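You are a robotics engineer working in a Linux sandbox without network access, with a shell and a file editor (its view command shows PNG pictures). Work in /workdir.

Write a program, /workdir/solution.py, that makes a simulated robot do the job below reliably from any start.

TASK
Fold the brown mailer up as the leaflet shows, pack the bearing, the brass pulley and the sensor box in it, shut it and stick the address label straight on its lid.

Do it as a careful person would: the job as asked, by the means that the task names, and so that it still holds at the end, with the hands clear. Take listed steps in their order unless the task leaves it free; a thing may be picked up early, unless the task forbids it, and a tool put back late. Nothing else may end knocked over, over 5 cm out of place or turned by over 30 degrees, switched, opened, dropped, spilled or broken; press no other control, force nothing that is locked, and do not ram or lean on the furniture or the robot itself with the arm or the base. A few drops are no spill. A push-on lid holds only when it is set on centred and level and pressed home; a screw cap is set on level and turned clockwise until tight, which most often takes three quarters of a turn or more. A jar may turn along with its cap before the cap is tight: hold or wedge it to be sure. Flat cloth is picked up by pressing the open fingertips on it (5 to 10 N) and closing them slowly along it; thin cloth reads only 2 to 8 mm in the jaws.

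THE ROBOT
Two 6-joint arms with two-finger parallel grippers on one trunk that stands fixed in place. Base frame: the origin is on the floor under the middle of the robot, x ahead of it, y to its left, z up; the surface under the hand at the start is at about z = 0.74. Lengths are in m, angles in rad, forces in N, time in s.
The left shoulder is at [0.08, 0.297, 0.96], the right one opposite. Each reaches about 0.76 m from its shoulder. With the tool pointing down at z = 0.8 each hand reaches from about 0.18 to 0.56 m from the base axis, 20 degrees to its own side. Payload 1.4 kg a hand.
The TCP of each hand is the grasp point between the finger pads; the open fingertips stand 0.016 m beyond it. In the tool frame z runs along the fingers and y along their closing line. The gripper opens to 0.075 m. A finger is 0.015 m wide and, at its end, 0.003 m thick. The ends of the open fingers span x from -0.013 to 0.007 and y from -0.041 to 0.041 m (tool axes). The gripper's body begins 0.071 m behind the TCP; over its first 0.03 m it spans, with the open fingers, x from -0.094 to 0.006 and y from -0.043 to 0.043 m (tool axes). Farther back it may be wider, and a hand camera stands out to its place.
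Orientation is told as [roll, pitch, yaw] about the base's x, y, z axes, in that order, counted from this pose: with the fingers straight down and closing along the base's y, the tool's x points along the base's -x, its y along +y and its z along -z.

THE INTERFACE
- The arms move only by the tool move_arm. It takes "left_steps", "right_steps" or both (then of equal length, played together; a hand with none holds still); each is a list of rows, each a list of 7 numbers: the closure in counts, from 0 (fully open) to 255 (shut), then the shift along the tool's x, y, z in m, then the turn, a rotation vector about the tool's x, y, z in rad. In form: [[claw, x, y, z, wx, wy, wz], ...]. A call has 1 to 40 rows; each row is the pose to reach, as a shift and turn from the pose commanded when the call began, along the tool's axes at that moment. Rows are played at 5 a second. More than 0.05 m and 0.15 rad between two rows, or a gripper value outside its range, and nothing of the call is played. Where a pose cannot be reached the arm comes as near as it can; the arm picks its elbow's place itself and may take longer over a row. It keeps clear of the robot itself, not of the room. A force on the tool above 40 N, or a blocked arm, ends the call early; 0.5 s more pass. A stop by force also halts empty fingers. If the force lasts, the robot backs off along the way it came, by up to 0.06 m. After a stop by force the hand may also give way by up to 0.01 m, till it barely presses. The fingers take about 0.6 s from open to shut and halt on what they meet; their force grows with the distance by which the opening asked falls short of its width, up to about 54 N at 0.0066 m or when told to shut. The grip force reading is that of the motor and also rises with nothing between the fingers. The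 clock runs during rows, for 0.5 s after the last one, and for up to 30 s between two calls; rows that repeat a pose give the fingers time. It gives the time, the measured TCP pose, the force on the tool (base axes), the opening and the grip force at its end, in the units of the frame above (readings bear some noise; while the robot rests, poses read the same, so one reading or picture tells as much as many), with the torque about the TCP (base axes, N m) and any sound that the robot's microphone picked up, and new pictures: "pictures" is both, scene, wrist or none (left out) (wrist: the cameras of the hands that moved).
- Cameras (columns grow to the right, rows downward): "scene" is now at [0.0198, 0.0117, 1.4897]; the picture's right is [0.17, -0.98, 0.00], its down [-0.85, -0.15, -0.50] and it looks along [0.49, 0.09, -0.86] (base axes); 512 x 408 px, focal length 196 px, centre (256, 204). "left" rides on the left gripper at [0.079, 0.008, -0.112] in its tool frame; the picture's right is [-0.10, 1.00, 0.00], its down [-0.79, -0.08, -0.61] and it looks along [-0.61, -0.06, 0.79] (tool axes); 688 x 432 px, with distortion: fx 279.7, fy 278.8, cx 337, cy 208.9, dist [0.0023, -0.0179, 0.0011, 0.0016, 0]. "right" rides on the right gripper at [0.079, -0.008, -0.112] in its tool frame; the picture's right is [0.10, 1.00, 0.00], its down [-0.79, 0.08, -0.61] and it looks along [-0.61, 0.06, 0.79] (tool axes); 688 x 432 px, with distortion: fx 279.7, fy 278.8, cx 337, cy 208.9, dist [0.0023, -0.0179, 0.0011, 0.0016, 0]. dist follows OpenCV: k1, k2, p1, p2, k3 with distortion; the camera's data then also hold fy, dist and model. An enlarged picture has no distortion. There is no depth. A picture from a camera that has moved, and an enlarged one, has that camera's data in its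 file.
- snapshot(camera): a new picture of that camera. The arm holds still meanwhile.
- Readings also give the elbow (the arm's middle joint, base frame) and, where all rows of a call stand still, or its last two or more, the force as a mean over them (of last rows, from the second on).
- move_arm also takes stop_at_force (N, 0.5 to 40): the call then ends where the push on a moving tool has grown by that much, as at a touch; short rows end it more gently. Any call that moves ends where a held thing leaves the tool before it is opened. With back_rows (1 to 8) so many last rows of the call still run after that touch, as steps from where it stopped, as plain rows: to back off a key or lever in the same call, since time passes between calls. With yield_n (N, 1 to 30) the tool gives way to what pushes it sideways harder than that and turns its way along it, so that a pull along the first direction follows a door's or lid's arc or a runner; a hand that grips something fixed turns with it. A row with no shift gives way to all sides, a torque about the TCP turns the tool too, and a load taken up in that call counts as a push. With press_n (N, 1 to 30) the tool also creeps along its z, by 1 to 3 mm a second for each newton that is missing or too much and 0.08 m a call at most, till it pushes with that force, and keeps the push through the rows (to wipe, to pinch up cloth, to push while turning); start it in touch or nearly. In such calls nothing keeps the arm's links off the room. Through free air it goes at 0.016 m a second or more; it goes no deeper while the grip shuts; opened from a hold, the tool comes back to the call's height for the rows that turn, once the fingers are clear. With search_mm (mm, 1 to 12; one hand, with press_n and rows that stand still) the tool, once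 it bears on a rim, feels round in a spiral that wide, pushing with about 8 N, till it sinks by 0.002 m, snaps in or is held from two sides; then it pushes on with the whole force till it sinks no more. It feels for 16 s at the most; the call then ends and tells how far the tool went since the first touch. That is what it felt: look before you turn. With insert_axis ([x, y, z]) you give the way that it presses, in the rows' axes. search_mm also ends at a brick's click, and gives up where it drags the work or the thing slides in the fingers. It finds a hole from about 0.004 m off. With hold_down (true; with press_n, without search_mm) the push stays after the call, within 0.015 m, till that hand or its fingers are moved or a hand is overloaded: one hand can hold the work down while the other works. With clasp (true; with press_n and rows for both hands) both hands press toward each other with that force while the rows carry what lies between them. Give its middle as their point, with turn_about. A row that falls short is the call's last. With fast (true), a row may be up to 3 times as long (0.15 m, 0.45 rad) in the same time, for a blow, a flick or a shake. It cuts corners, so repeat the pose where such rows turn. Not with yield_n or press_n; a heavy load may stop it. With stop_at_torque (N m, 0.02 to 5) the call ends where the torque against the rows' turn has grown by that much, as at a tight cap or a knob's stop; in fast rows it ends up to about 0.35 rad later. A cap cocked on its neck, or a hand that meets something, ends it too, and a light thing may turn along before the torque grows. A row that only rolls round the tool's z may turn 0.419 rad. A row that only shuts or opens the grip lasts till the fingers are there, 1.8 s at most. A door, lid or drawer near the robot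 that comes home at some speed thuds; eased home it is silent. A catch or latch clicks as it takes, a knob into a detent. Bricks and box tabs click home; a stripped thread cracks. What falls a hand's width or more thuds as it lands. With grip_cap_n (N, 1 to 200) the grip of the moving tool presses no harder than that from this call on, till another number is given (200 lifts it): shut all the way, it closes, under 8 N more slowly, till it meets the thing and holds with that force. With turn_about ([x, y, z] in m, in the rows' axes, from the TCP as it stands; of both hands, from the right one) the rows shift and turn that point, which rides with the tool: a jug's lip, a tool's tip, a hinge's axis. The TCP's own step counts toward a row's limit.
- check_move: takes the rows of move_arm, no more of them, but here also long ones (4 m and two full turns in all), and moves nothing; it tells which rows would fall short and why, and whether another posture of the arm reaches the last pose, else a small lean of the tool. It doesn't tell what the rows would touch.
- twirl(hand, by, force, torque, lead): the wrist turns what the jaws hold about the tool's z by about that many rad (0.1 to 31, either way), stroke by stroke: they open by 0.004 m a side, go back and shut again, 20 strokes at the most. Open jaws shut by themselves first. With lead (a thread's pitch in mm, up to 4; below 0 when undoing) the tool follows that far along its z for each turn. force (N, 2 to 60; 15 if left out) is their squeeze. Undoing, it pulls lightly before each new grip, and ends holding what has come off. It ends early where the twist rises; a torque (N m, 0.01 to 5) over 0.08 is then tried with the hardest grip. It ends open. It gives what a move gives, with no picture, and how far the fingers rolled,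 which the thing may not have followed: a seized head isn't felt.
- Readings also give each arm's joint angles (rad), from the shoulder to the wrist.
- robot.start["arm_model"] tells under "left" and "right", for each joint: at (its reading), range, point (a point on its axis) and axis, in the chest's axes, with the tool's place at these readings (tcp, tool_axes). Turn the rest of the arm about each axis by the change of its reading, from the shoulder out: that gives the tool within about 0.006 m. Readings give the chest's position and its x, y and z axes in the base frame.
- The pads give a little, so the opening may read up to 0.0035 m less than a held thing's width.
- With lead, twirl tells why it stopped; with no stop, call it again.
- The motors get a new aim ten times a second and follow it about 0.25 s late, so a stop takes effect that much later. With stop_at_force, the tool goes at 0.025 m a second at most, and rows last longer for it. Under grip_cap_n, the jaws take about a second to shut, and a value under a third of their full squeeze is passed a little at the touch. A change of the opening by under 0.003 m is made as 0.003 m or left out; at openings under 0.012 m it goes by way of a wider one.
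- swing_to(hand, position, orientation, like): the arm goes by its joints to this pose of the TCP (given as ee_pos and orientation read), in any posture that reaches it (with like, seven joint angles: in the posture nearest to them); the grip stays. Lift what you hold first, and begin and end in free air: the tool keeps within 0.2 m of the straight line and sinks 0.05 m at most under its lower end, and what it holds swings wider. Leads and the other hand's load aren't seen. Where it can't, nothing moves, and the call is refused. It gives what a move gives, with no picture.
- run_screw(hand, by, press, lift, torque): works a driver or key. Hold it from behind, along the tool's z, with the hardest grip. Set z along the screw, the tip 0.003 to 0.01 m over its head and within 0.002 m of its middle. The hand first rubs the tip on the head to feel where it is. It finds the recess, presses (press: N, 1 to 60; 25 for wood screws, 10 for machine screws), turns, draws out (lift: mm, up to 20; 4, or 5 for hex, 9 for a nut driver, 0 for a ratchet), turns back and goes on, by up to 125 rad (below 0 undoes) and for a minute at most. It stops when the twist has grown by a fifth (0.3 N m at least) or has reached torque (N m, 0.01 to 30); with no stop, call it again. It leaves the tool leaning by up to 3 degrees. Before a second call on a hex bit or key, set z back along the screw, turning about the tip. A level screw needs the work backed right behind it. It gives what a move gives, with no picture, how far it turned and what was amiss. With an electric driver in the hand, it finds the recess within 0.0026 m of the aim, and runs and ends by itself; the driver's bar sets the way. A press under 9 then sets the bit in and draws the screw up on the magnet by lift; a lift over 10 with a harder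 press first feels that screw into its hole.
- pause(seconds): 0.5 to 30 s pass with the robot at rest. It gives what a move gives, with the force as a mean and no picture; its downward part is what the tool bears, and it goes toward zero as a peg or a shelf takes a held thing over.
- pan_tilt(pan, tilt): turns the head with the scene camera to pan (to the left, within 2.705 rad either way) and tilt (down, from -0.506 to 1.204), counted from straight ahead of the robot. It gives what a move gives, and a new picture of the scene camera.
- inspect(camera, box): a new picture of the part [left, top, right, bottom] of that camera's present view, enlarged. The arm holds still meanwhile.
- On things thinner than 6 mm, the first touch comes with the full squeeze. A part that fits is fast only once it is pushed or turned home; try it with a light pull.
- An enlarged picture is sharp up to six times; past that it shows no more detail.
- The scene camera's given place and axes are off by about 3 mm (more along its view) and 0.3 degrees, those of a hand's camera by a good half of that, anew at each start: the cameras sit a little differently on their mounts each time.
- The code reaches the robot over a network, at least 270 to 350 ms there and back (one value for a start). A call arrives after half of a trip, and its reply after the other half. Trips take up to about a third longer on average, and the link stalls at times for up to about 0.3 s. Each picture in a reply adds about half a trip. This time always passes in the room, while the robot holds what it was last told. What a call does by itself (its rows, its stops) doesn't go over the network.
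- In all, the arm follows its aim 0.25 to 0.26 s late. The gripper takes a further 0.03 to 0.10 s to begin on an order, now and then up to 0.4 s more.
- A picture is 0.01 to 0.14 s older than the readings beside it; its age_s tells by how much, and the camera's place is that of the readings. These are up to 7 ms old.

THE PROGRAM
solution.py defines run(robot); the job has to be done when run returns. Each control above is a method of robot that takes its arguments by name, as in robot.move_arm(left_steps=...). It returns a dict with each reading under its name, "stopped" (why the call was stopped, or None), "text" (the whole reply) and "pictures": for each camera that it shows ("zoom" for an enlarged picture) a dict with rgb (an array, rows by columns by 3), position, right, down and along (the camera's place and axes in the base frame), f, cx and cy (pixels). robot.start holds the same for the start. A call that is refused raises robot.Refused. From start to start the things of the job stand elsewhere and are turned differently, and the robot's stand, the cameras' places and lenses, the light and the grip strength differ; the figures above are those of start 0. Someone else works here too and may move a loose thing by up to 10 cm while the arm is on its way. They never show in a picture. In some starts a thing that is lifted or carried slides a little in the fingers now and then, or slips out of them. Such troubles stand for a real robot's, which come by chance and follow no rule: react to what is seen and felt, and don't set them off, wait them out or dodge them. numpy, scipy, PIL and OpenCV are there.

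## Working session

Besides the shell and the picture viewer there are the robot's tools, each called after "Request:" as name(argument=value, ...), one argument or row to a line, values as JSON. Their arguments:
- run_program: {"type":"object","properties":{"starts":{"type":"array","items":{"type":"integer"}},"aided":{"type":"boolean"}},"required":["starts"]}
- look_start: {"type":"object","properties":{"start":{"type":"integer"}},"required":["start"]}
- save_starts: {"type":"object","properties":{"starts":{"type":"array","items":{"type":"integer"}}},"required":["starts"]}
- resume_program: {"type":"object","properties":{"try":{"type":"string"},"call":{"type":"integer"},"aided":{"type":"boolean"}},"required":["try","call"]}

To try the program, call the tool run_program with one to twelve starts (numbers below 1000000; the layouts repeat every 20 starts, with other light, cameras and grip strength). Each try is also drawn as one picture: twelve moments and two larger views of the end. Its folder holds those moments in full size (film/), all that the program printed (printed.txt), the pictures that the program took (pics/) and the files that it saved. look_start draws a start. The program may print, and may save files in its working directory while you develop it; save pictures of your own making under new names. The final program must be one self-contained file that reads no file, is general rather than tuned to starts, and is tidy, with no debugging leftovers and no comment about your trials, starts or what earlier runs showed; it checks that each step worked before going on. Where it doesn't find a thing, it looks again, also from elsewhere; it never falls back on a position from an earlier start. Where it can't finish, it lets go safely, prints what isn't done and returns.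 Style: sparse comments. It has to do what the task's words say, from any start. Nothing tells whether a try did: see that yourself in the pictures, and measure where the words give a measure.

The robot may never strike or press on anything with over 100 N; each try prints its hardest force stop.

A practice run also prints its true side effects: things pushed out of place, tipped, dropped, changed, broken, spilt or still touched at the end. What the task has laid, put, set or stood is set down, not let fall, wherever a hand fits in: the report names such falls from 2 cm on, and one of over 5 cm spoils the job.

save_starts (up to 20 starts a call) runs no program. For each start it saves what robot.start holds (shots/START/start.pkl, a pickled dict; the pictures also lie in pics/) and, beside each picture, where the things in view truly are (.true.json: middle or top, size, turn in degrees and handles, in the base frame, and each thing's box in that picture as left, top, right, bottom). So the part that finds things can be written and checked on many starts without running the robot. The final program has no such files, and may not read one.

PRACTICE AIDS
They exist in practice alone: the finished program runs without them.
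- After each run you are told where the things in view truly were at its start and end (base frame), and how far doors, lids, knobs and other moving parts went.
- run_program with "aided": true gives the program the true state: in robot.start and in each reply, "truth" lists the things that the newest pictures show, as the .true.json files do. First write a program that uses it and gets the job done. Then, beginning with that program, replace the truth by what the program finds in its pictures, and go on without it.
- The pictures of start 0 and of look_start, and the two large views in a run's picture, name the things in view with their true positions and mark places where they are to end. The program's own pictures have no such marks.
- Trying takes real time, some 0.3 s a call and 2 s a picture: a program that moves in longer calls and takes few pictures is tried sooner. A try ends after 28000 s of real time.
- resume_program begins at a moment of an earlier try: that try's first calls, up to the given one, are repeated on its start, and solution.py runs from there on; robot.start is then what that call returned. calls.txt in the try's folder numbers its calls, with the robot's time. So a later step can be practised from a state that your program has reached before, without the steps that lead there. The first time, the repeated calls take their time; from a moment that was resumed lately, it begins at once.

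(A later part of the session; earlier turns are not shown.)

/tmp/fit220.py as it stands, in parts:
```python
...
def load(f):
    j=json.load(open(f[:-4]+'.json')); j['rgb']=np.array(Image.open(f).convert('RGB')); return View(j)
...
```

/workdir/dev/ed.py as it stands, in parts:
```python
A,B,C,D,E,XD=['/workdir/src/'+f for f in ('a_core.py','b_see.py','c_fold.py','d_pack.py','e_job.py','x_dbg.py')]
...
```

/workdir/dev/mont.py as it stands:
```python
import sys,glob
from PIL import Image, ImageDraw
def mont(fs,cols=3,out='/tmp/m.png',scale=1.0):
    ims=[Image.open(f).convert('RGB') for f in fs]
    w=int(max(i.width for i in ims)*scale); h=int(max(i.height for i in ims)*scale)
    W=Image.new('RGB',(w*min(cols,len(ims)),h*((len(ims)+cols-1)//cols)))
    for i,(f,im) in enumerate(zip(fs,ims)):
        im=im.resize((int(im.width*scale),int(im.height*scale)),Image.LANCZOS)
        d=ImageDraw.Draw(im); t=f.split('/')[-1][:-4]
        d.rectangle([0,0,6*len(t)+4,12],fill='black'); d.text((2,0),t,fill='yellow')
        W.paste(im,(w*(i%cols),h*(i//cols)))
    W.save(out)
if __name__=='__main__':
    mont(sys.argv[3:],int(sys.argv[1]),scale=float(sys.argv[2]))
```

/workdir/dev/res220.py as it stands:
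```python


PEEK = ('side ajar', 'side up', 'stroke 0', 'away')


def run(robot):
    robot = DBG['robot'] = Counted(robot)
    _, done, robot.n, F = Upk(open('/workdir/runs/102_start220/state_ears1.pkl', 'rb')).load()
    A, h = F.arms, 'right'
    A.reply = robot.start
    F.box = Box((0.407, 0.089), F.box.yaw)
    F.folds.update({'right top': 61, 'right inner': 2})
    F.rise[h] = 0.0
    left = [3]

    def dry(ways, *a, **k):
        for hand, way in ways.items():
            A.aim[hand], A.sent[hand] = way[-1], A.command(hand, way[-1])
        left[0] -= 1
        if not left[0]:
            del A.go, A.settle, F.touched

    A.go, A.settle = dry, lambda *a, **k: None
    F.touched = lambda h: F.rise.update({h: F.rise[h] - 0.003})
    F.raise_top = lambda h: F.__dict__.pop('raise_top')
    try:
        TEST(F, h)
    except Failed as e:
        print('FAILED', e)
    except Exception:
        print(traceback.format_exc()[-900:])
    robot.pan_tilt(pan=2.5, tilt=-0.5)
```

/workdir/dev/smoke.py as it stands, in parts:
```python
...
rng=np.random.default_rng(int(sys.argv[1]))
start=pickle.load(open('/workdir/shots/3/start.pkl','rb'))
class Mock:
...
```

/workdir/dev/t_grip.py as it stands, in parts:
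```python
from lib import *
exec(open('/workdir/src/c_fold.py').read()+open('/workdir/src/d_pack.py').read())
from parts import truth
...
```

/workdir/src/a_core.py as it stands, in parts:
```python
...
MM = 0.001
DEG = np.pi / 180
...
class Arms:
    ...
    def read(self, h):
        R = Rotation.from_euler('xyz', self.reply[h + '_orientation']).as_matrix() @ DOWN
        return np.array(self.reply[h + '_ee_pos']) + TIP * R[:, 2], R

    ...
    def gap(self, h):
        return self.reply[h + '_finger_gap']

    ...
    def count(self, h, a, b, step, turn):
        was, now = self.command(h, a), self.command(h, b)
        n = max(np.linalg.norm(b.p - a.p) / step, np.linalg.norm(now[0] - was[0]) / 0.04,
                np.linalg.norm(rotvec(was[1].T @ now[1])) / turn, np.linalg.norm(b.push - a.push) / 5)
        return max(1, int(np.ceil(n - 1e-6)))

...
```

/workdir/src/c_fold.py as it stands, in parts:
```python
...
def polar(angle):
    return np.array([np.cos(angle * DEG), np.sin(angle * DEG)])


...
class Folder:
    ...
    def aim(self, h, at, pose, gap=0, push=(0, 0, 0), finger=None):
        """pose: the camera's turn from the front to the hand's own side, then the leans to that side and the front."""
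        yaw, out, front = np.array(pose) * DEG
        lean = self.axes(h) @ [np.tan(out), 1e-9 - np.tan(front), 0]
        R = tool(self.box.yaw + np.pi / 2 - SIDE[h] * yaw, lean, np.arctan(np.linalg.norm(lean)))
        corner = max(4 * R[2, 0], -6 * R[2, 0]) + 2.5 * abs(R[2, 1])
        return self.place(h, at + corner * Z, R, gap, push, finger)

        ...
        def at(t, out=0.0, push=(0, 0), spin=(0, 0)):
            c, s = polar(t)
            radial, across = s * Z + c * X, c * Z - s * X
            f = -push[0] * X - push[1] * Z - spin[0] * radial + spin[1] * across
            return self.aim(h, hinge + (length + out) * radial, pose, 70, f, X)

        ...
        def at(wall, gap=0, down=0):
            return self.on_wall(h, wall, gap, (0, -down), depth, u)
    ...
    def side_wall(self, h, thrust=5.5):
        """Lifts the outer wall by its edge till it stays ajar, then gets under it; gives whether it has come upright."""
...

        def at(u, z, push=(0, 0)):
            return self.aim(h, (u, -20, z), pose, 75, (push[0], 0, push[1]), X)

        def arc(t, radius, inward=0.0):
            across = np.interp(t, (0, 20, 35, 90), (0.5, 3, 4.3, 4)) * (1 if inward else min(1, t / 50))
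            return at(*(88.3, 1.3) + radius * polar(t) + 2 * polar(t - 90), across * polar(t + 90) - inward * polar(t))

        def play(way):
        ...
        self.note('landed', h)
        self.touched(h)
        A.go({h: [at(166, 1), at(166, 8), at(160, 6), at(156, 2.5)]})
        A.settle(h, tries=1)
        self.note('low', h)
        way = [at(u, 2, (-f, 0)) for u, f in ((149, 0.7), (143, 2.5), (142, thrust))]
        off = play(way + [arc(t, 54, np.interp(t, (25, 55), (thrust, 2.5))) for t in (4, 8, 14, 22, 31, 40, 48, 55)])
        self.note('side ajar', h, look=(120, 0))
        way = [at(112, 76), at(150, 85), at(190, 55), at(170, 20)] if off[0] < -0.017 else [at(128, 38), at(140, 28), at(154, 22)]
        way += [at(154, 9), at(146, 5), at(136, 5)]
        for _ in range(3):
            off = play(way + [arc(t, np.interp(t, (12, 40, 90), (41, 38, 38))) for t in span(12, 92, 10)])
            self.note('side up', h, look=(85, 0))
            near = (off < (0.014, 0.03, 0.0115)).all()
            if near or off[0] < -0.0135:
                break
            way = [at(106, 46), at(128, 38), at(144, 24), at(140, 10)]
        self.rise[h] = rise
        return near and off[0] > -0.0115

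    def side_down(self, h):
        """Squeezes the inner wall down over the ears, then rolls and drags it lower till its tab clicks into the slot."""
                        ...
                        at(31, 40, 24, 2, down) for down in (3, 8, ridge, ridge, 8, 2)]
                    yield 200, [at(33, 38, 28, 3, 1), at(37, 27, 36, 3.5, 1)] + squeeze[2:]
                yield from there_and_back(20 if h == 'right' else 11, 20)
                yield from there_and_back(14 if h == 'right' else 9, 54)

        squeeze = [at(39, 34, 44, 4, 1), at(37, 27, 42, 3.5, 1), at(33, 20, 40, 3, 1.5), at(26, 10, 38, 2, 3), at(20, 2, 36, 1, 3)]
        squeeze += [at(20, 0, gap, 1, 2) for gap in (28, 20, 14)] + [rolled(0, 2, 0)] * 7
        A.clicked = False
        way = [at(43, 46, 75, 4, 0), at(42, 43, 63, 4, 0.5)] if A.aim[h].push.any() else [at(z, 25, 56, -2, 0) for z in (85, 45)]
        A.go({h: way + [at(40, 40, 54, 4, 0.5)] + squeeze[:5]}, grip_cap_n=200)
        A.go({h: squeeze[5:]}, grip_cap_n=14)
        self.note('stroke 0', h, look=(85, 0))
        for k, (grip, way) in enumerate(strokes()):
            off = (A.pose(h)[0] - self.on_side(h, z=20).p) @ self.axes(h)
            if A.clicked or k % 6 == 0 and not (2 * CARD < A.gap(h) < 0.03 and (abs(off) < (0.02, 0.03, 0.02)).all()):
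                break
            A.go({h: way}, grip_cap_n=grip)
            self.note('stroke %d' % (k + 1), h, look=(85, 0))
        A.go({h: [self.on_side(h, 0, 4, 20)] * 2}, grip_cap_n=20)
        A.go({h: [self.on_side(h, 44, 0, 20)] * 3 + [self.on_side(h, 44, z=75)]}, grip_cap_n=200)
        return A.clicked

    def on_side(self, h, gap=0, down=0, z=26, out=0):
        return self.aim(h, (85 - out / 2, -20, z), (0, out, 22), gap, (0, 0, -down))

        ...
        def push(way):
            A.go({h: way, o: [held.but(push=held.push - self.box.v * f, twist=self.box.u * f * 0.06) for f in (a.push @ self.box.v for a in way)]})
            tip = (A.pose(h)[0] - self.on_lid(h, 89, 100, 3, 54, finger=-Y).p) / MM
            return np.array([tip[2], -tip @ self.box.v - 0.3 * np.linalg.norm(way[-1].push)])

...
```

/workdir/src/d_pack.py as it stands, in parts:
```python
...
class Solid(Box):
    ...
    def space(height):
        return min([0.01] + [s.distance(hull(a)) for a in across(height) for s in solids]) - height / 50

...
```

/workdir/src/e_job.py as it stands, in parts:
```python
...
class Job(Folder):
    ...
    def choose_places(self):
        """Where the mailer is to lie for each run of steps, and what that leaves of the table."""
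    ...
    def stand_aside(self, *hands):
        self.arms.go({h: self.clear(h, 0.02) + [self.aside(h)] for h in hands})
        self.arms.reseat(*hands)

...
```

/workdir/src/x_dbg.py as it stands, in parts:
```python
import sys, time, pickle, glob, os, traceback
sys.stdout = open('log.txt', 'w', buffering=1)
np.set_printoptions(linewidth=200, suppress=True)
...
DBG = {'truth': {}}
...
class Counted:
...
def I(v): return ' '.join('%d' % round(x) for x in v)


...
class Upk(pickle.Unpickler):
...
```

Request:
resume_program(
  try="101_start220",
  call=115,
  aided=true,
)

```text
start 220: the program ran to its end; ended at 366 s after 12 calls; force stops 0; side effects: spares box front is still touched; spares box left front ear is still touched; spares box right side is still touched; spares box right roll is still touched; spares box right inner is still touched; spares box flap is still touched; picture: runs/103_start220/film.png
truly, at the start (base frame, m): brown mailer middle [0.318, 0.12, 0.741], turned -90.0 degrees; bearing middle [0.358, 0.442, 0.749], turned 113.0 degrees; brown mailer inside top [0.322, 0.12, 0.743], turned -90.0 degrees; brass pulley middle [0.544, 0.384, 0.753], turned -2.0 degrees; sensor box middle [0.594, 0.257, 0.753], turned -125.0 degrees; address label middle [0.51, -0.261, 0.815], turned -101.0 degrees; brown mailer right outer wall middle [0.318, 0.005, 0.741], turned to -0.0 degrees (shut 90.0, open 0.0); brown mailer right front ear middle [0.242, 0.013, 0.741], turned to -0.0 degrees (shut 90.0, open 0.0); brown mailer right wall top middle [0.318, -0.025, 0.741], turned to -0.0 degrees (shut 90.0, open 0.0); brown mailer right inner wall middle [0.319, -0.054, 0.741], turned to -0.0 degrees (shut 90.0, open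 0.0); brown mailer right back ear middle [0.395, 0.013, 0.741], turned to 0.0 degrees (shut 90.0, open 0.0); brown mailer front wall middle [0.24, 0.12, 0.741], turned to 0.0 degrees (shut 90.0, open 0.0); brown mailer back wall middle [0.396, 0.121, 0.741], turned to -0.0 degrees (shut 90.0, open 0.0); brown mailer left inner wall middle [0.317, 0.294, 0.741], turned to -0.0 degrees (shut 90.0, open 0.0); brown mailer left wall top middle [0.317, 0.265, 0.741], turned to -0.0 degrees (shut 90.0, open 0.0); brown mailer right lid wing middle [0.473, 0.025, 0.741], turned to 0.0 degrees (shut 90.0, open 0.0)
truly, at the end (base frame, m): brown mailer middle [0.43, 0.065, 0.787], turned -78.0 degrees; bearing middle [0.358, 0.442, 0.749], turned 113.0 degrees; brown mailer inside top [0.434, 0.066, 0.789], turned -78.0 degrees; brass pulley middle [0.544, 0.384, 0.753], turned -2.0 degrees; sensor box middle [0.439, 0.366, 0.753], turned 179.0 degrees; address label middle [0.51, -0.261, 0.815], turned -101.0 degrees; brown mailer right front ear middle [0.415, -0.016, 0.83], turned to 90.1 degrees (shut 90.0, open 0.0); brown mailer right inner wall middle [0.438, -0.013, 0.864], turned to 128.6 degrees (shut 90.0, open 0.0); brown mailer right wall top middle [0.444, -0.036, 0.866], turned to -10.9 degrees (shut 90.0, open 0.0); brown mailer right outer wall middle [0.446, -0.026, 0.838], turned to 56.8 degrees (shut 90.0, open 0.0); brown mailer left front ear middle [0.355, 0.158, 0.772], turned to -1.5 degrees (shut 90.0, open 0.0); brown mailer right back ear middle [0.472, -0.003, 0.842], turned to 83.7 degrees (shut 90.0, open 0.0); brown mailer front wall middle [0.377, 0.058, 0.804], turned to 92.9 degrees (shut 90.0, open 0.0); brown mailer left outer wall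 middle [0.407, 0.173, 0.756], turned to 3.0 degrees (shut 90.0, open 0.0); brown mailer left wall top middle [0.4, 0.201, 0.749], turned to 9.2 degrees (shut 90.0, open 0.0); brown mailer right lid wing middle [0.487, 0.015, 0.922], turned to -1.4 degrees (shut 90.0, open 0.0)
truly, parts that move: brown mailer right outer wall turns from 90 (shut) to 0 (open) degrees: -0 at the start, -0 to 90.5 on the way, 56.8 at the end; brown mailer right front ear turns from 90 (shut) to 0 (open) degrees: -0 at the start, -5.1 to 172 on the way, 90.1 at the end; brown mailer right wall top turns from 90 (shut) to 0 (open) degrees: -0 at the start, -14.2 to 122.3 on the way, -10.9 at the end; brown mailer right inner wall turns from 90 (shut) to 0 (open) degrees: -0 at the start, -0.8 to 130.9 on the way, 128.6 at the end; brown mailer right back ear turns from 90 (shut) to 0 (open) degrees: 0 at the start, -22.8 to 163.9 on the way, 83.7 at the end; brown mailer front wall turns from 90 (shut) to 0 (open) degrees: 0 at the start, 0 to 136.8 on the way, 92.9 at the end; brown mailer back wall turns from 90 (shut) to 0 (open) degrees: -0 at the start, -0.1 to 147.7 on the way, 83.3 at the end; brown mailer left inner wall turns from 90 (shut) to 0 (open) degrees: -0 at the start, -0 to -0 on the way, -0 at the end
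```

```bash
cd /workdir && cp final_101.py solution.py && cut -c1-200 runs/103_start220/log.txt && python3 dev/mont.py 3 1.0 $(ls runs/103_start220/pics/*zoom.png | tail -5)
```

```text
109 [343] landed: r(74 -24 69) e(-63 0 44) g73 F(1 0 -2)
109 [343] low: r(74 -24 69) e(-53 0 42) g73 F(1 0 -2)
109 [343] side ajar: r(74 -24 69) e(-18 0 0) g73 F(1 0 -2) fw=88 rbe=85 rfe=90 row=70 rwt=62
111 [348] side up: r(56 -24 58) e(-4 0 -6) g74 F(6 0 -1) fw=89 rbe=90 rfe=90 row=90 rwt=57
side_wall True
114 [355] stroke 0: r(64 -25 30) e(-21 -5 7) g47 F(-2 -1 5) bw=83 fw=87 rbe=102 rfe=90 riw=122 row=88
side_down False
117 [358] away: r(72 -29 48) e(-13 -9 -29) g45 F(-4 3 -4) fw=92 low=3.1 rbe=88 rfe=90 riw=121 row=82 rwt=3.2
119 [362] away: r(111 4 104) e(-54 24 -7) g46 F(-11 3 -8) fw=93 low=3.0 lwt=9 rbe=84 rfe=90 riw=130 row=58 rwt=-14
```

View /tmp/m.png

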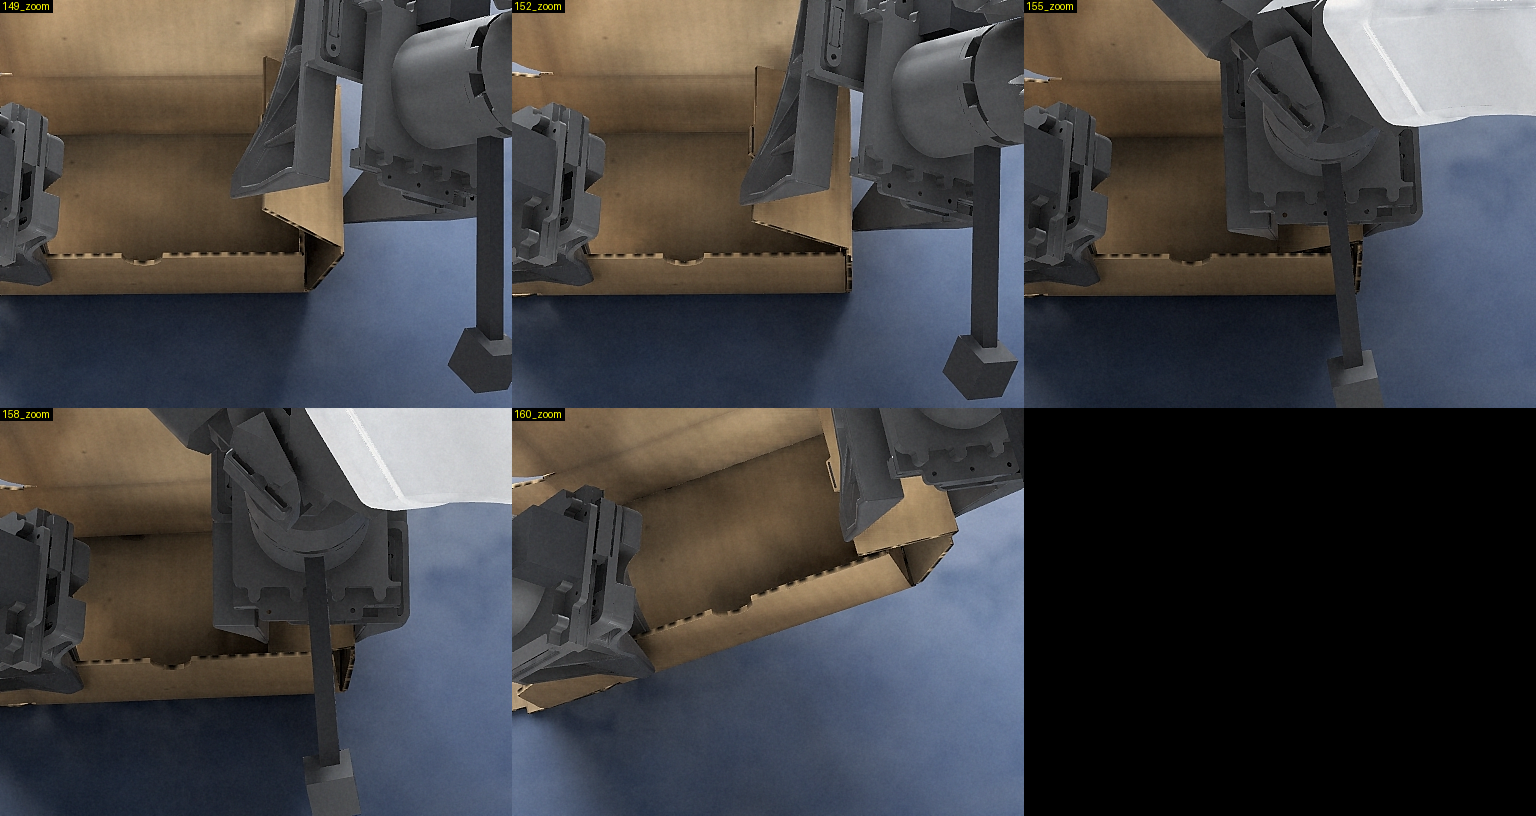

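```bash
cd /workdir && python3 - <<'E'
exec(open('/workdir/dev/ed.py').read())
import inspect
print(inspect.signature(sub))
s=open('src/c_fold.py').read()
def rep(a,b):
    global s
    assert s.count(a)==1,a
    s=s.replace(a,b)
rep('''        def at(u, z, push=(0, 0)):
            return self.aim(h, (u, -20, z), pose, 75, (push[0], 0, push[1]), X)
''','''        def at(u, z, push=(0, 0), out=42):
            return self.aim(h, (u, -20, z), (0, out, 22), 75, (push[0], 0, push[1]), X)
''')
rep('''            return at(*(88.3, 1.3) + radius * polar(t) + 2 * polar(t - 90), across * polar(t + 90) - inward * polar(t))
''','''            out = np.interp(t, (55, 85), (42, 52))  # keeps the other fingertip above the inner wall's edge
            return at(*(88.3, 1.3) + radius * polar(t) + 2 * polar(t - 90), across * polar(t + 90) - inward * polar(t), out)
''')
rep('''        way = [at(43, 46, 75, 4, 0), at(42, 43, 63, 4, 0.5)] if A.aim[h].push.any() else [at(z, 25, 56, -2, 0) for z in (85, 45)]
''','''        over = [at(42, 52, 75, 4, 0), at(42, 51, 65, 4, 0), at(41, 46, 57, 4, 0.5)]
        way = over if A.aim[h].push.any() else [at(z, 25, 56, -2, 0) for z in (85, 45)]
''')
rep('''        A.go({h: [self.on_side(h, 44, 0, 20)] * 3 + [self.on_side(h, 44, z=75)]}, grip_cap_n=200)
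''','''        wide = np.clip(A.gap(h) / MM + 20, 44, 75)
        A.go({h: [self.on_side(h, wide, 0, 20)] * 3 + [self.on_side(h, wide, z=75)]}, grip_cap_n=200)
''')
open('src/c_fold.py','w').write(s)
E
cat > mkres <<'E'
#!/bin/bash
cd /workdir; (cat src/a_core.py src/b_see.py src/c_fold.py src/d_pack.py src/e_job.py src/x_dbg.py dev/res220.py; cat <<EOF


def TEST(F, h):
    go = F.note
    def note(tag, *a, **k):
        go(tag, *a, **k)
        if tag == 'side ajar': F.rise[h] += $1 * MM
    F.note = note
    ok = F.side_wall(h)
    F.rise[h] += $1 * MM + ${2:-0} * MM
    print('dz', $1, 'side_wall', ok)
    if ok: print('side_down', F.side_down(h))
    F.stand_aside(h)
    F.note('away', h, look=(85, 0))
EOF
) > solution.py; python3 -m py_compile solution.py
E
chmod +x mkres; ./mkres 0
```

```text
(f, a, b, n=1)
```

Request:
resume_program(
  try="101_start220",
  call=115,
  aided=true,
)

```text
start 220: the program ran to its end; ended at 368 s after 12 calls; force stops 0; side effects: spares box front is still touched; picture: runs/104_start220/film.png
truly, at the start (base frame, m): brown mailer middle [0.318, 0.12, 0.741], turned -90.0 degrees; bearing middle [0.358, 0.442, 0.749], turned 113.0 degrees; brown mailer inside top [0.322, 0.12, 0.743], turned -90.0 degrees; brass pulley middle [0.544, 0.384, 0.753], turned -2.0 degrees; sensor box middle [0.594, 0.257, 0.753], turned -125.0 degrees; address label middle [0.51, -0.261, 0.815], turned -101.0 degrees; brown mailer right outer wall middle [0.318, 0.005, 0.741], turned to -0.0 degrees (shut 90.0, open 0.0); brown mailer right front ear middle [0.242, 0.013, 0.741], turned to -0.0 degrees (shut 90.0, open 0.0); brown mailer right wall top middle [0.318, -0.025, 0.741], turned to -0.0 degrees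 (shut 90.0, open 0.0); brown mailer right inner wall middle [0.319, -0.054, 0.741], turned to -0.0 degrees (shut 90.0, open 0.0); brown mailer right back ear middle [0.395, 0.013, 0.741], turned to 0.0 degrees (shut 90.0, open 0.0); brown mailer front wall middle [0.24, 0.12, 0.741], turned to 0.0 degrees (shut 90.0, open 0.0); brown mailer back wall middle [0.396, 0.121, 0.741], turned to -0.0 degrees (shut 90.0, open 0.0); brown mailer left inner wall middle [0.317, 0.294, 0.741], turned to -0.0 degrees (shut 90.0, open 0.0); brown mailer left wall top middle [0.317, 0.265, 0.741], turned to -0.0 degrees (shut 90.0, open 0.0); brown mailer right lid wing middle [0.473, 0.025, 0.741], turned to 0.0 degrees (shut 90.0, open 0.0)
truly, at the end (base frame, m): brown mailer middle [0.41, 0.094, 0.742], turned -89.0 degrees; brown mailer inside top [0.414, 0.095, 0.744], turned -89.0 degrees; brass pulley middle [0.544, 0.384, 0.753], turned -2.0 degrees; sensor box middle [0.439, 0.366, 0.753], turned 179.0 degrees; address label middle [0.51, -0.261, 0.815], turned -101.0 degrees; brown mailer left front ear middle [0.356, 0.201, 0.766], turned to -1.1 degrees (shut 90.0, open 0.0); brown mailer front wall middle [0.358, 0.094, 0.768], turned to 87.6 degrees (shut 90.0, open 0.0); brown mailer left outer wall middle [0.409, 0.209, 0.742], turned to 0.7 degrees (shut 90.0, open 0.0); brown mailer right wall top middle [0.411, 0.009, 0.796], turned to 81.9 degrees (shut 90.0, open 0.0); brown mailer left wall top middle [0.409, 0.239, 0.743], turned to 0.9 degrees (shut 90.0, open 0.0); brown mailer right lid wing middle [0.466, -0.001, 0.846], turned to -1.4 degrees (shut 90.0, open 0.0); brown mailer left back ear middle [0.465, 0.202, 0.768], turned to -10.8 degrees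 (shut 90.0, open 0.0); brown mailer right outer wall middle [0.411, 0.006, 0.769], turned to 89.5 degrees (shut 90.0, open 0.0); brown mailer right front ear middle [0.381, 0.009, 0.768], turned to 89.4 degrees (shut 90.0, open 0.0); brown mailer right inner wall middle [0.411, 0.013, 0.77], turned to 97.2 degrees (shut 90.0, open 0.0); brown mailer back wall middle [0.463, 0.095, 0.769], turned to 88.3 degrees (shut 90.0, open 0.0)
truly, parts that move: brown mailer right outer wall turns from 90 (shut) to 0 (open) degrees: -0 at the start, -0 to 90.8 on the way, 89.5 at the end; brown mailer right front ear turns from 90 (shut) to 0 (open) degrees: -0 at the start, -0 to 99.1 on the way, 89.4 at the end; brown mailer right wall top turns from 90 (shut) to 0 (open) degrees: -0 at the start, -0 to 81.9 on the way, 81.9 at the end; brown mailer right inner wall turns from 90 (shut) to 0 (open) degrees: -0 at the start, -0 to 99.6 on the way, 97.2 at the end; brown mailer right back ear turns from 90 (shut) to 0 (open) degrees: 0 at the start, 0 to 93.7 on the way, 89.4 at the end; brown mailer front wall turns from 90 (shut) to 0 (open) degrees: 0 at the start, 0 to 87.9 on the way, 87.6 at the end; brown mailer back wall turns from 90 (shut) to 0 (open) degrees: -0 at the start, -0 to 88.3 on the way, 88.3 at the end; brown mailer left inner wall turns from 90 (shut) to 0 (open) degrees: -0 at the start, -0 to -0 on the way, -0 at the end
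```

```bash
cd /workdir && tail -n +3 runs/104_start220/log.txt | cut -c1-200
```

```text
109 [343] side ajar: r(74 -24 69) e(-18 0 0) g73 F(1 0 -2) fw=88 rbe=85 rfe=90 row=70 rwt=62
111 [348] side up: r(61 -24 67) e(-4 0 -2) g73 F(8 -2 3) fw=87 rbe=93 rfe=99 row=91 rwt=61
dz 0 side_wall True
114 [355] stroke 0: r(76 -21 20) e(-9 -1 -2) g19 F(0 -1 2) bw=82 fw=87 rbe=92 rfe=90 riw=84 row=90 rwt=81
116 [358] stroke 1: r(86 -27 15) e(-9 -7 -8) g18 F(5 -2 12) CLICK
side_down True
119 [364] away: r(156 -18 106) e(-9 2 -6) g0 F(2 -4 -1) fw=88 lbe=-11 rfe=89 riw=97 row=90 rwt=82
```

```bash
cd /workdir && cat > /tmp/plancmp.py <<'E'
import sys,glob
d=sys.argv[1]
src=''.join(open(d+'/'+f).read() for f in ('a_core.py','b_see.py','c_fold.py','d_pack.py','e_job.py'))+open(d+'/x_dbg.py').read().replace("sys.stdout = open('log.txt', 'w', buffering=1)","")
exec(compile(src,'x','exec'))
import pickle
start=pickle.load(open('/workdir/shots/3/start.pkl','rb'))
class R:
    Refused=Exception
    start=start
    def check_move(s,**k): return {'text':''}
DBG['robot']=Counted(R())
seen={}
for f in sorted(glob.glob('/workdir/runs/*/state_cal.pkl'),reverse=True):
    n=int(f.split('start')[1].split('/')[0])%20
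    if n not in seen and int(f.split('/')[3][:3])>=91: seen[n]=f
for n in sorted(seen)[int(sys.argv[2])::2]:
    F=Upk(open(seen[n],'rb')).load()[3]; F.arms.reply=start
    F.choose_places()
    print(n,{k:I([*b.centre[:2]*1000,b.yaw/DEG]) for k,b in F.places.items() if k in('right','left')},I([1000*s for s in F.space.values()]),flush=True)
E
for k in 0 1; do (OMP_NUM_THREADS=1 python3 /tmp/plancmp.py src_old11 $k > /tmp/old$k.txt 2>&1 &) ; (OMP_NUM_THREADS=1 python3 /tmp/plancmp.py src $k > /tmp/new$k.txt 2>&1 &); done; ./mkres -7
```

```text
(no output)
```

Request:
resume_program(
  try="101_start220",
  call=115,
  aided=true,
)

```text
start 220: the program ran to its end; ended at 365 s after 11 calls; force stops 0; side effects: spares box front is still touched; picture: runs/105_start220/film.png
truly, at the start (base frame, m): brown mailer middle [0.318, 0.12, 0.741], turned -90.0 degrees; bearing middle [0.358, 0.442, 0.749], turned 113.0 degrees; brown mailer inside top [0.322, 0.12, 0.743], turned -90.0 degrees; brass pulley middle [0.544, 0.384, 0.753], turned -2.0 degrees; sensor box middle [0.594, 0.257, 0.753], turned -125.0 degrees; address label middle [0.51, -0.261, 0.815], turned -101.0 degrees; brown mailer right outer wall middle [0.318, 0.005, 0.741], turned to -0.0 degrees (shut 90.0, open 0.0); brown mailer right front ear middle [0.242, 0.013, 0.741], turned to -0.0 degrees (shut 90.0, open 0.0); brown mailer right wall top middle [0.318, -0.025, 0.741], turned to -0.0 degrees (shut 90.0, open 0.0); brown mailer right inner wall middle [0.319, -0.054, 0.741], turned to -0.0 degrees (shut 90.0, open 0.0); brown mailer right back ear middle [0.395, 0.013, 0.741], turned to 0.0 degrees (shut 90.0, open 0.0); brown mailer front wall middle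 [0.24, 0.12, 0.741], turned to 0.0 degrees (shut 90.0, open 0.0); brown mailer back wall middle [0.396, 0.121, 0.741], turned to -0.0 degrees (shut 90.0, open 0.0); brown mailer left inner wall middle [0.317, 0.294, 0.741], turned to -0.0 degrees (shut 90.0, open 0.0); brown mailer left wall top middle [0.317, 0.265, 0.741], turned to -0.0 degrees (shut 90.0, open 0.0); brown mailer right lid wing middle [0.473, 0.025, 0.741], turned to 0.0 degrees (shut 90.0, open 0.0)
truly, at the end (base frame, m): brown mailer middle [0.41, 0.096, 0.742], turned -89.0 degrees; brown mailer inside top [0.414, 0.096, 0.743], turned -89.0 degrees; brass pulley middle [0.544, 0.384, 0.753], turned -2.0 degrees; sensor box middle [0.439, 0.366, 0.753], turned 179.0 degrees; address label middle [0.51, -0.261, 0.815], turned -101.0 degrees; brown mailer left front ear middle [0.355, 0.203, 0.767], turned to -1.1 degrees (shut 90.0, open 0.0); brown mailer front wall middle [0.357, 0.095, 0.768], turned to 87.1 degrees (shut 90.0, open 0.0); brown mailer right inner wall middle [0.411, -0.012, 0.803], turned to 66.0 degrees (shut 90.0, open 0.0); brown mailer left outer wall middle [0.409, 0.211, 0.742], turned to 0.9 degrees (shut 90.0, open 0.0); brown mailer right wall top middle [0.412, -0.03, 0.783], turned to 25.6 degrees (shut 90.0, open 0.0); brown mailer left wall top middle [0.408, 0.241, 0.742], turned to 0.9 degrees (shut 90.0, open 0.0); brown mailer right outer wall middle [0.411, -0.011, 0.761], turned to 45.9 degrees (shut 90.0, open 0.0); brown mailer right front ear middle [0.381, 0.011, 0.768], turned to 90.1 degrees (shut 90.0, open 0.0); brown mailer right lid wing middle [0.479, 0.001, 0.844], turned to -1.4 degrees (shut 90.0, open 0.0); brown mailer left back ear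 middle [0.468, 0.204, 0.766], turned to -10.8 degrees (shut 90.0, open 0.0); brown mailer left inner wall middle [0.408, 0.27, 0.743], turned to -0.0 degrees (shut 90.0, open 0.0)
truly, parts that move: brown mailer right outer wall turns from 90 (shut) to 0 (open) degrees: -0 at the start, -0 to 83.1 on the way, 45.9 at the end; brown mailer right front ear turns from 90 (shut) to 0 (open) degrees: -0 at the start, -0 to 90.2 on the way, 90.1 at the end; brown mailer right wall top turns from 90 (shut) to 0 (open) degrees: -0 at the start, -0.4 to 62.5 on the way, 25.6 at the end; brown mailer right inner wall turns from 90 (shut) to 0 (open) degrees: -0 at the start, -0 to 116.4 on the way, 66 at the end; brown mailer right back ear turns from 90 (shut) to 0 (open) degrees: 0 at the start, 0 to 99.8 on the way, 85.3 at the end; brown mailer front wall turns from 90 (shut) to 0 (open) degrees: 0 at the start, 0 to 87.9 on the way, 87.1 at the end; brown mailer back wall turns from 90 (shut) to 0 (open) degrees: -0 at the start, -0 to 81 on the way, 81 at the end; brown mailer left inner wall turns from 90 (shut) to 0 (open) degrees: -0 at the start, -0 to -0 on the way, -0 at the end
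```

```bash
cd /workdir && tail -n +3 runs/105_start220/log.txt | cut -c1-200; paste <(sort -n /tmp/old?.txt) <(sort -n /tmp/new?.txt) | tr -d "'{}" 
```

```text
109 [343] side ajar: r(74 -24 69) e(-18 0 0) g73 F(1 0 -2) fw=88 rbe=85 rfe=90 row=70 rwt=62
111 [348] side up: r(67 -21 52) e(1 3 -9) g74 F(7 -1 1) fw=88 rbe=86 rfe=90 row=75 rwt=56
dz -7 side_wall True
114 [355] stroke 0: r(66 -21 21) e(-19 -1 6) g48 F(-2 -1 5) bw=81 fw=87 rbe=98 rfe=90 riw=114 row=83 rwt=2.7
side_down False
118 [361] away: r(154 -20 99) e(-11 0 -6) g0 F(2 -4 -2) fw=87 lbe=-11 rfe=90 riw=66 row=46 rwt=26
0 right: 405 90 -90, left: 405 -10 -90 18 18 18	0 right: 405 90 -90, left: 405 -10 -90 18 18 18
1 right: 405 50 -90, left: 405 -10 -90 18 18 18	1 right: 405 50 -90, left: 405 -10 -90 18 18 18
2 right: 405 30 -90, left: 405 -10 -90 18 18 18	2 right: 405 30 -90, left: 405 -10 -90 18 18 18
3 right: 405 70 -90, left: 405 -10 -90 18 18 18	3 right: 405 70 -90, left: 405 -10 -90 18 18 18
4 right: 405 150 -90, left: 405 50 -90 18 18 18	4 right: 405 150 -90, left: 405 50 -90 18 18 18
5 right: 405 30 -90, left: 405 -10 -90 18 18 18	5 right: 405 30 -90, left: 405 -10 -90 18 18 18
6 right: 405 30 -90, left: 405 -10 -90 18 18 18	6 right: 405 30 -90, left: 405 -10 -90 18 18 18
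7 right: 405 30 -90, left: 405 -10 -90 18 18 18	7 right: 405 30 -90, left: 405 -10 -90 18 18 18
8 right: 405 30 -90, left: 405 -10 -90 18 18 18	8 right: 405 30 -90, left: 405 -10 -90 18 18 18
9 right: 405 30 -90, left: 405 -10 -90 1 18 18	9 right: 405 30 -90, left: 405 -10 -90 1 18 18
10 right: 375 70 -90, left: 405 -10 -90 18 18 18	10 right: 375 70 -90, left: 405 -10 -90 18 18 18
11 right: 405 30 -90, left: 405 -10 -90 18 18 18	11 right: 405 30 -90, left: 405 -10 -90 18 18 18
12 right: 405 30 -90, left: 405 -10 -90 18 18 18	12 right: 405 30 -90, left: 405 -10 -90 18 18 18
13 right: 425 130 -90, left: 405 30 -90 18 18 18	13 right: 425 130 -90, left: 405 30 -90 18 18 18
14 right: 405 30 -90, left: 405 -10 -90 17 18 18	14 right: 405 30 -90, left: 405 -10 -90 17 18 18
15 right: 405 50 -90, left: 405 -10 -90 18 18 18	15 right: 405 50 -90, left: 405 -10 -90 18 18 18
16 right: 375 170 -90, left: 405 90 -90 15 18 18	16 right: 375 170 -90, left: 405 90 -90 15 18 18
17 right: 405 30 -90, left: 405 -10 -90 18 18 18	17 right: 405 30 -90, left: 405 -10 -90 18 18 18
18 right: 405 30 -90, left: 405 -10 -90 18 18 18	18 right: 405 30 -90, left: 405 -10 -90 18 18 18
19 right: 405 30 -90, left: 405 -10 -90 18 18 18	19 right: 405 30 -90, left: 405 -10 -90 18 18 18
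```

```bash
cd /workdir && python3 - <<'E'
s=open('src/c_fold.py').read()
def rep(a,b):
    global s
    assert s.count(a)==1,a
    s=s.replace(a,b)
rep('''        way = [at(112, 76), at(150, 85),''','''        self.rise[h] = (self.rise[h] + rise) / 2
        way = [at(112, 76), at(150, 85),''')
rep('''            if near or off[0] < -0.0135:
                break
''','''            if near and off[2] < -0.004:
                self.rise[h] -= off[2]
            elif near or off[0] < -0.0135:
                break
''')
open('src/c_fold.py','w').write(s)
E
./mkres -17 10; grep -h "side up" runs/09[1-9]*/log.txt runs/10[0-2]*/log.txt | sed -E 's/.*side up: (.)\([^)]*\) e\((-?[0-9]+) -?[0-9]+ (-?[0-9]+)\).*/\1 \3/' | sort -k1,1 -k2n | uniq -c | awk '{printf "%s%s:%s ",$2,$3,$1}'
```

```text
l-4:1 l-3:1 l-2:8 l-1:12 l0:11 l1:11 l2:6 l3:5 l4:2 l5:3 l6:2 l10:1 l14:2 l15:1 r-33:1 r-30:2 r-15:1 r-3:2 r-2:8 r-1:10 r0:9 r1:8 r2:7 r3:10 r4:5 r5:4 r6:2 r7:2 r8:3 r9:4 r10:3 r11:3 r12:4 r13:9 r14:4 r15:2 r16:4 r17:1 r18:4 r20:3 r21:2 r22:1 
```

Request:
resume_program(
  try="101_start220",
  call=115,
  aided=true,
)

```text
start 220: the program ran to its end; ended at 371 s after 14 calls; force stops 1, the hardest at 40 N; side effects: spares box front is still touched; picture: runs/106_start220/film.png
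truly, at the start (base frame, m): brown mailer middle [0.318, 0.12, 0.741], turned -90.0 degrees; bearing middle [0.358, 0.442, 0.749], turned 113.0 degrees; brown mailer inside top [0.322, 0.12, 0.743], turned -90.0 degrees; brass pulley middle [0.544, 0.384, 0.753], turned -2.0 degrees; sensor box middle [0.594, 0.257, 0.753], turned -125.0 degrees; address label middle [0.51, -0.261, 0.815], turned -101.0 degrees; brown mailer right outer wall middle [0.318, 0.005, 0.741], turned to -0.0 degrees (shut 90.0, open 0.0); brown mailer right front ear middle [0.242, 0.013, 0.741], turned to -0.0 degrees (shut 90.0, open 0.0); brown mailer right wall top middle [0.318, -0.025, 0.741], turned to -0.0 degrees (shut 90.0, open 0.0); brown mailer right inner wall middle [0.319, -0.054, 0.741], turned to -0.0 degrees (shut 90.0, open 0.0); brown mailer right back ear middle [0.395, 0.013, 0.741], turned to 0.0 degrees (shut 90.0, open 0.0); brown mailer front wall middle [0.24, 0.12, 0.741], turned to 0.0 degrees (shut 90.0, open 0.0); brown mailer back wall middle [0.396, 0.121, 0.741], turned to -0.0 degrees (shut 90.0, open 0.0); brown mailer left inner wall middle [0.317, 0.294, 0.741], turned to -0.0 degrees (shut 90.0, open 0.0); brown mailer left wall top middle [0.317, 0.265, 0.741], turned to -0.0 degrees (shut 90.0, open 0.0); brown mailer right lid wing middle [0.473, 0.025, 0.741], turned to 0.0 degrees (shut 90.0, open 0.0)
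truly, at the end (base frame, m): brown mailer middle [0.411, 0.094, 0.742], turned -90.0 degrees; brown mailer inside top [0.415, 0.094, 0.744], turned -90.0 degrees; brass pulley middle [0.544, 0.384, 0.753], turned -2.0 degrees; sensor box middle [0.439, 0.366, 0.753], turned 179.0 degrees; address label middle [0.51, -0.261, 0.815], turned -101.0 degrees; brown mailer left front ear middle [0.357, 0.201, 0.766], turned to -1.1 degrees (shut 90.0, open 0.0); brown mailer front wall middle [0.358, 0.094, 0.768], turned to 87.6 degrees (shut 90.0, open 0.0); brown mailer left outer wall middle [0.41, 0.209, 0.743], turned to 0.8 degrees (shut 90.0, open 0.0); brown mailer left wall top middle [0.41, 0.239, 0.743], turned to 0.9 degrees (shut 90.0, open 0.0); brown mailer right wall top middle [0.41, 0.009, 0.796], turned to 82.9 degrees (shut 90.0, open 0.0); brown mailer right lid wing middle [0.464, -0.002, 0.847], turned to -1.4 degrees (shut 90.0, open 0.0); brown mailer left back ear middle [0.466, 0.201, 0.768], turned to -10.8 degrees (shut 90.0, open 0.0); brown mailer right outer wall middle [0.411, 0.005, 0.769], turned to 89.5 degrees (shut 90.0, open 0.0); brown mailer right front ear middle [0.38, 0.009, 0.768], turned to 89.4 degrees (shut 90.0, open 0.0); brown mailer back wall middle [0.462, 0.094, 0.77], turned to 88.3 degrees (shut 90.0, open 0.0); brown mailer right inner wall middle [0.411, 0.013, 0.77], turned to 96.2 degrees (shut 90.0, open 0.0)
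truly, parts that move: brown mailer right outer wall turns from 90 (shut) to 0 (open) degrees: -0 at the start, -0 to 90.5 on the way, 89.5 at the end; brown mailer right front ear turns from 90 (shut) to 0 (open) degrees: -0 at the start, -0 to 112.2 on the way, 89.4 at the end; brown mailer right wall top turns from 90 (shut) to 0 (open) degrees: -0 at the start, -0 to 82.9 on the way, 82.9 at the end; brown mailer right inner wall turns from 90 (shut) to 0 (open) degrees: -0 at the start, -0 to 100.9 on the way, 96.2 at the end; brown mailer right back ear turns from 90 (shut) to 0 (open) degrees: 0 at the start, 0 to 92.3 on the way, 89.4 at the end; brown mailer front wall turns from 90 (shut) to 0 (open) degrees: 0 at the start, 0 to 87.9 on the way, 87.6 at the end; brown mailer back wall turns from 90 (shut) to 0 (open) degrees: -0 at the start, -0 to 88.3 on the way, 88.3 at the end; brown mailer left inner wall turns from 90 (shut) to 0 (open) degrees: -0 at the start, -0 to -0 on the way, -0 at the end
```

```bash
cd /workdir && tail -n +3 runs/106_start220/log.txt | cut -c1-200; ./mkfinal; diff final_101.py solution.py
```

```text
109 [343] side ajar: r(74 -24 69) e(-18 0 0) g73 F(1 0 -2) fw=88 rbe=85 rfe=90 row=70 rwt=62
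!! stopped in row 12 (right hand): the force on the tool passed its limit at 40 N (the readin 11 of 20 []
112 [350] side up: r(63 -23 66) e(-2 1 4) g73 F(4 -1 2) fw=86 rbe=92 rfe=91 row=90 rwt=61
dz -17 side_wall True
115 [357] stroke 0: r(79 -21 13) e(-6 -1 -3) g16 F(-1 0 2) bw=82 fw=86 rbe=89 rfe=89 riw=95 row=89 rwt=76
117 [360] stroke 1: r(89 -28 7) e(-6 -8 -9) g19 F(4 -3 12) CLICK
side_down True
121 [367] away: r(165 -21 102) e(0 -1 -3) g0 F(-1 -1 0) bw=88 fw=88 lbe=-11 rfe=89 row=90 rwt=83
2017 lines
932,933c932,933
<         def at(u, z, push=(0, 0)):
<             return self.aim(h, (u, -20, z), pose, 75, (push[0], 0, push[1]), X)
---
>         def at(u, z, push=(0, 0), out=42):
>             return self.aim(h, (u, -20, z), (0, out, 22), 75, (push[0], 0, push[1]), X)
937c937,938
<             return at(*(88.3, 1.3) + radius * polar(t) + 2 * polar(t - 90), across * polar(t + 90) - inward * polar(t))
---
>             out = np.interp(t, (55, 85), (42, 52))  # keeps the other fingertip above the inner wall's edge
>             return at(*(88.3, 1.3) + radius * polar(t) + 2 * polar(t - 90), across * polar(t + 90) - inward * polar(t), out)
948a950
>         self.rise[h] = (self.rise[h] + rise) / 2
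954c956,958
<             if near or off[0] < -0.0135:
---
>             if near and off[2] < -0.004:
>                 self.rise[h] -= off[2]
>             elif near or off[0] < -0.0135:
986c990,991
<         way = [at(43, 46, 75, 4, 0), at(42, 43, 63, 4, 0.5)] if A.aim[h].push.any() else [at(z, 25, 56, -2, 0) for z in (85, 45)]
---
>         over = [at(42, 52, 75, 4, 0), at(42, 51, 65, 4, 0), at(41, 46, 57, 4, 0.5)]
>         way = over if A.aim[h].push.any() else [at(z, 25, 56, -2, 0) for z in (85, 45)]
995c1000,1001
<         A.go({h: [self.on_side(h, 44, 0, 20)] * 3 + [self.on_side(h, 44, z=75)]}, grip_cap_n=200)
---
>         wide = np.clip(A.gap(h) / MM + 20, 44, 75)
>         A.go({h: [self.on_side(h, wide, 0, 20)] * 3 + [self.on_side(h, wide, z=75)]}, grip_cap_n=200)
```

```bash
cd /workdir && (timeout 70 python3 dev/smoke.py 1 2>&1 | tail -4); ./mkfinal; python3 -m pyflakes solution.py; grep -c "note\b\|note(\|DBG\|pickle\|open(" solution.py; tail -16 solution.py; mkdir -p src_old12 && cp src/* src_old12/
```

```text
fold_side failed: a side wall does not latch
pack failed: the bearing cannot be packed
pack failed: the pulley cannot be packed
flap failed: the tuck flap does not fold
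2017 lines
0


def run(robot):
    job = Job(robot)
    steps = {'laying out the blank': job.lay_out, 'folding the mailer up': job.fold_up,
             **{f'packing the {name}': functools.partial(job.pack, name) for name in PACKING},
             'shutting the mailer': job.shut_up, 'sticking the label on': job.stick_label}
    for k, step in enumerate(steps.values()):
        try:
            step()
        except (Failed, robot.Refused, ValueError, cv2.error) as trouble:
            with contextlib.suppress(robot.Refused):
                job.give_up()
            print(f'Stopped: {trouble}. Not done: {", ".join(list(steps)[k:])}.')
            return
    print('The mailer is folded, packed, shut and labelled.')
python3.13: No module named pyflakes
```

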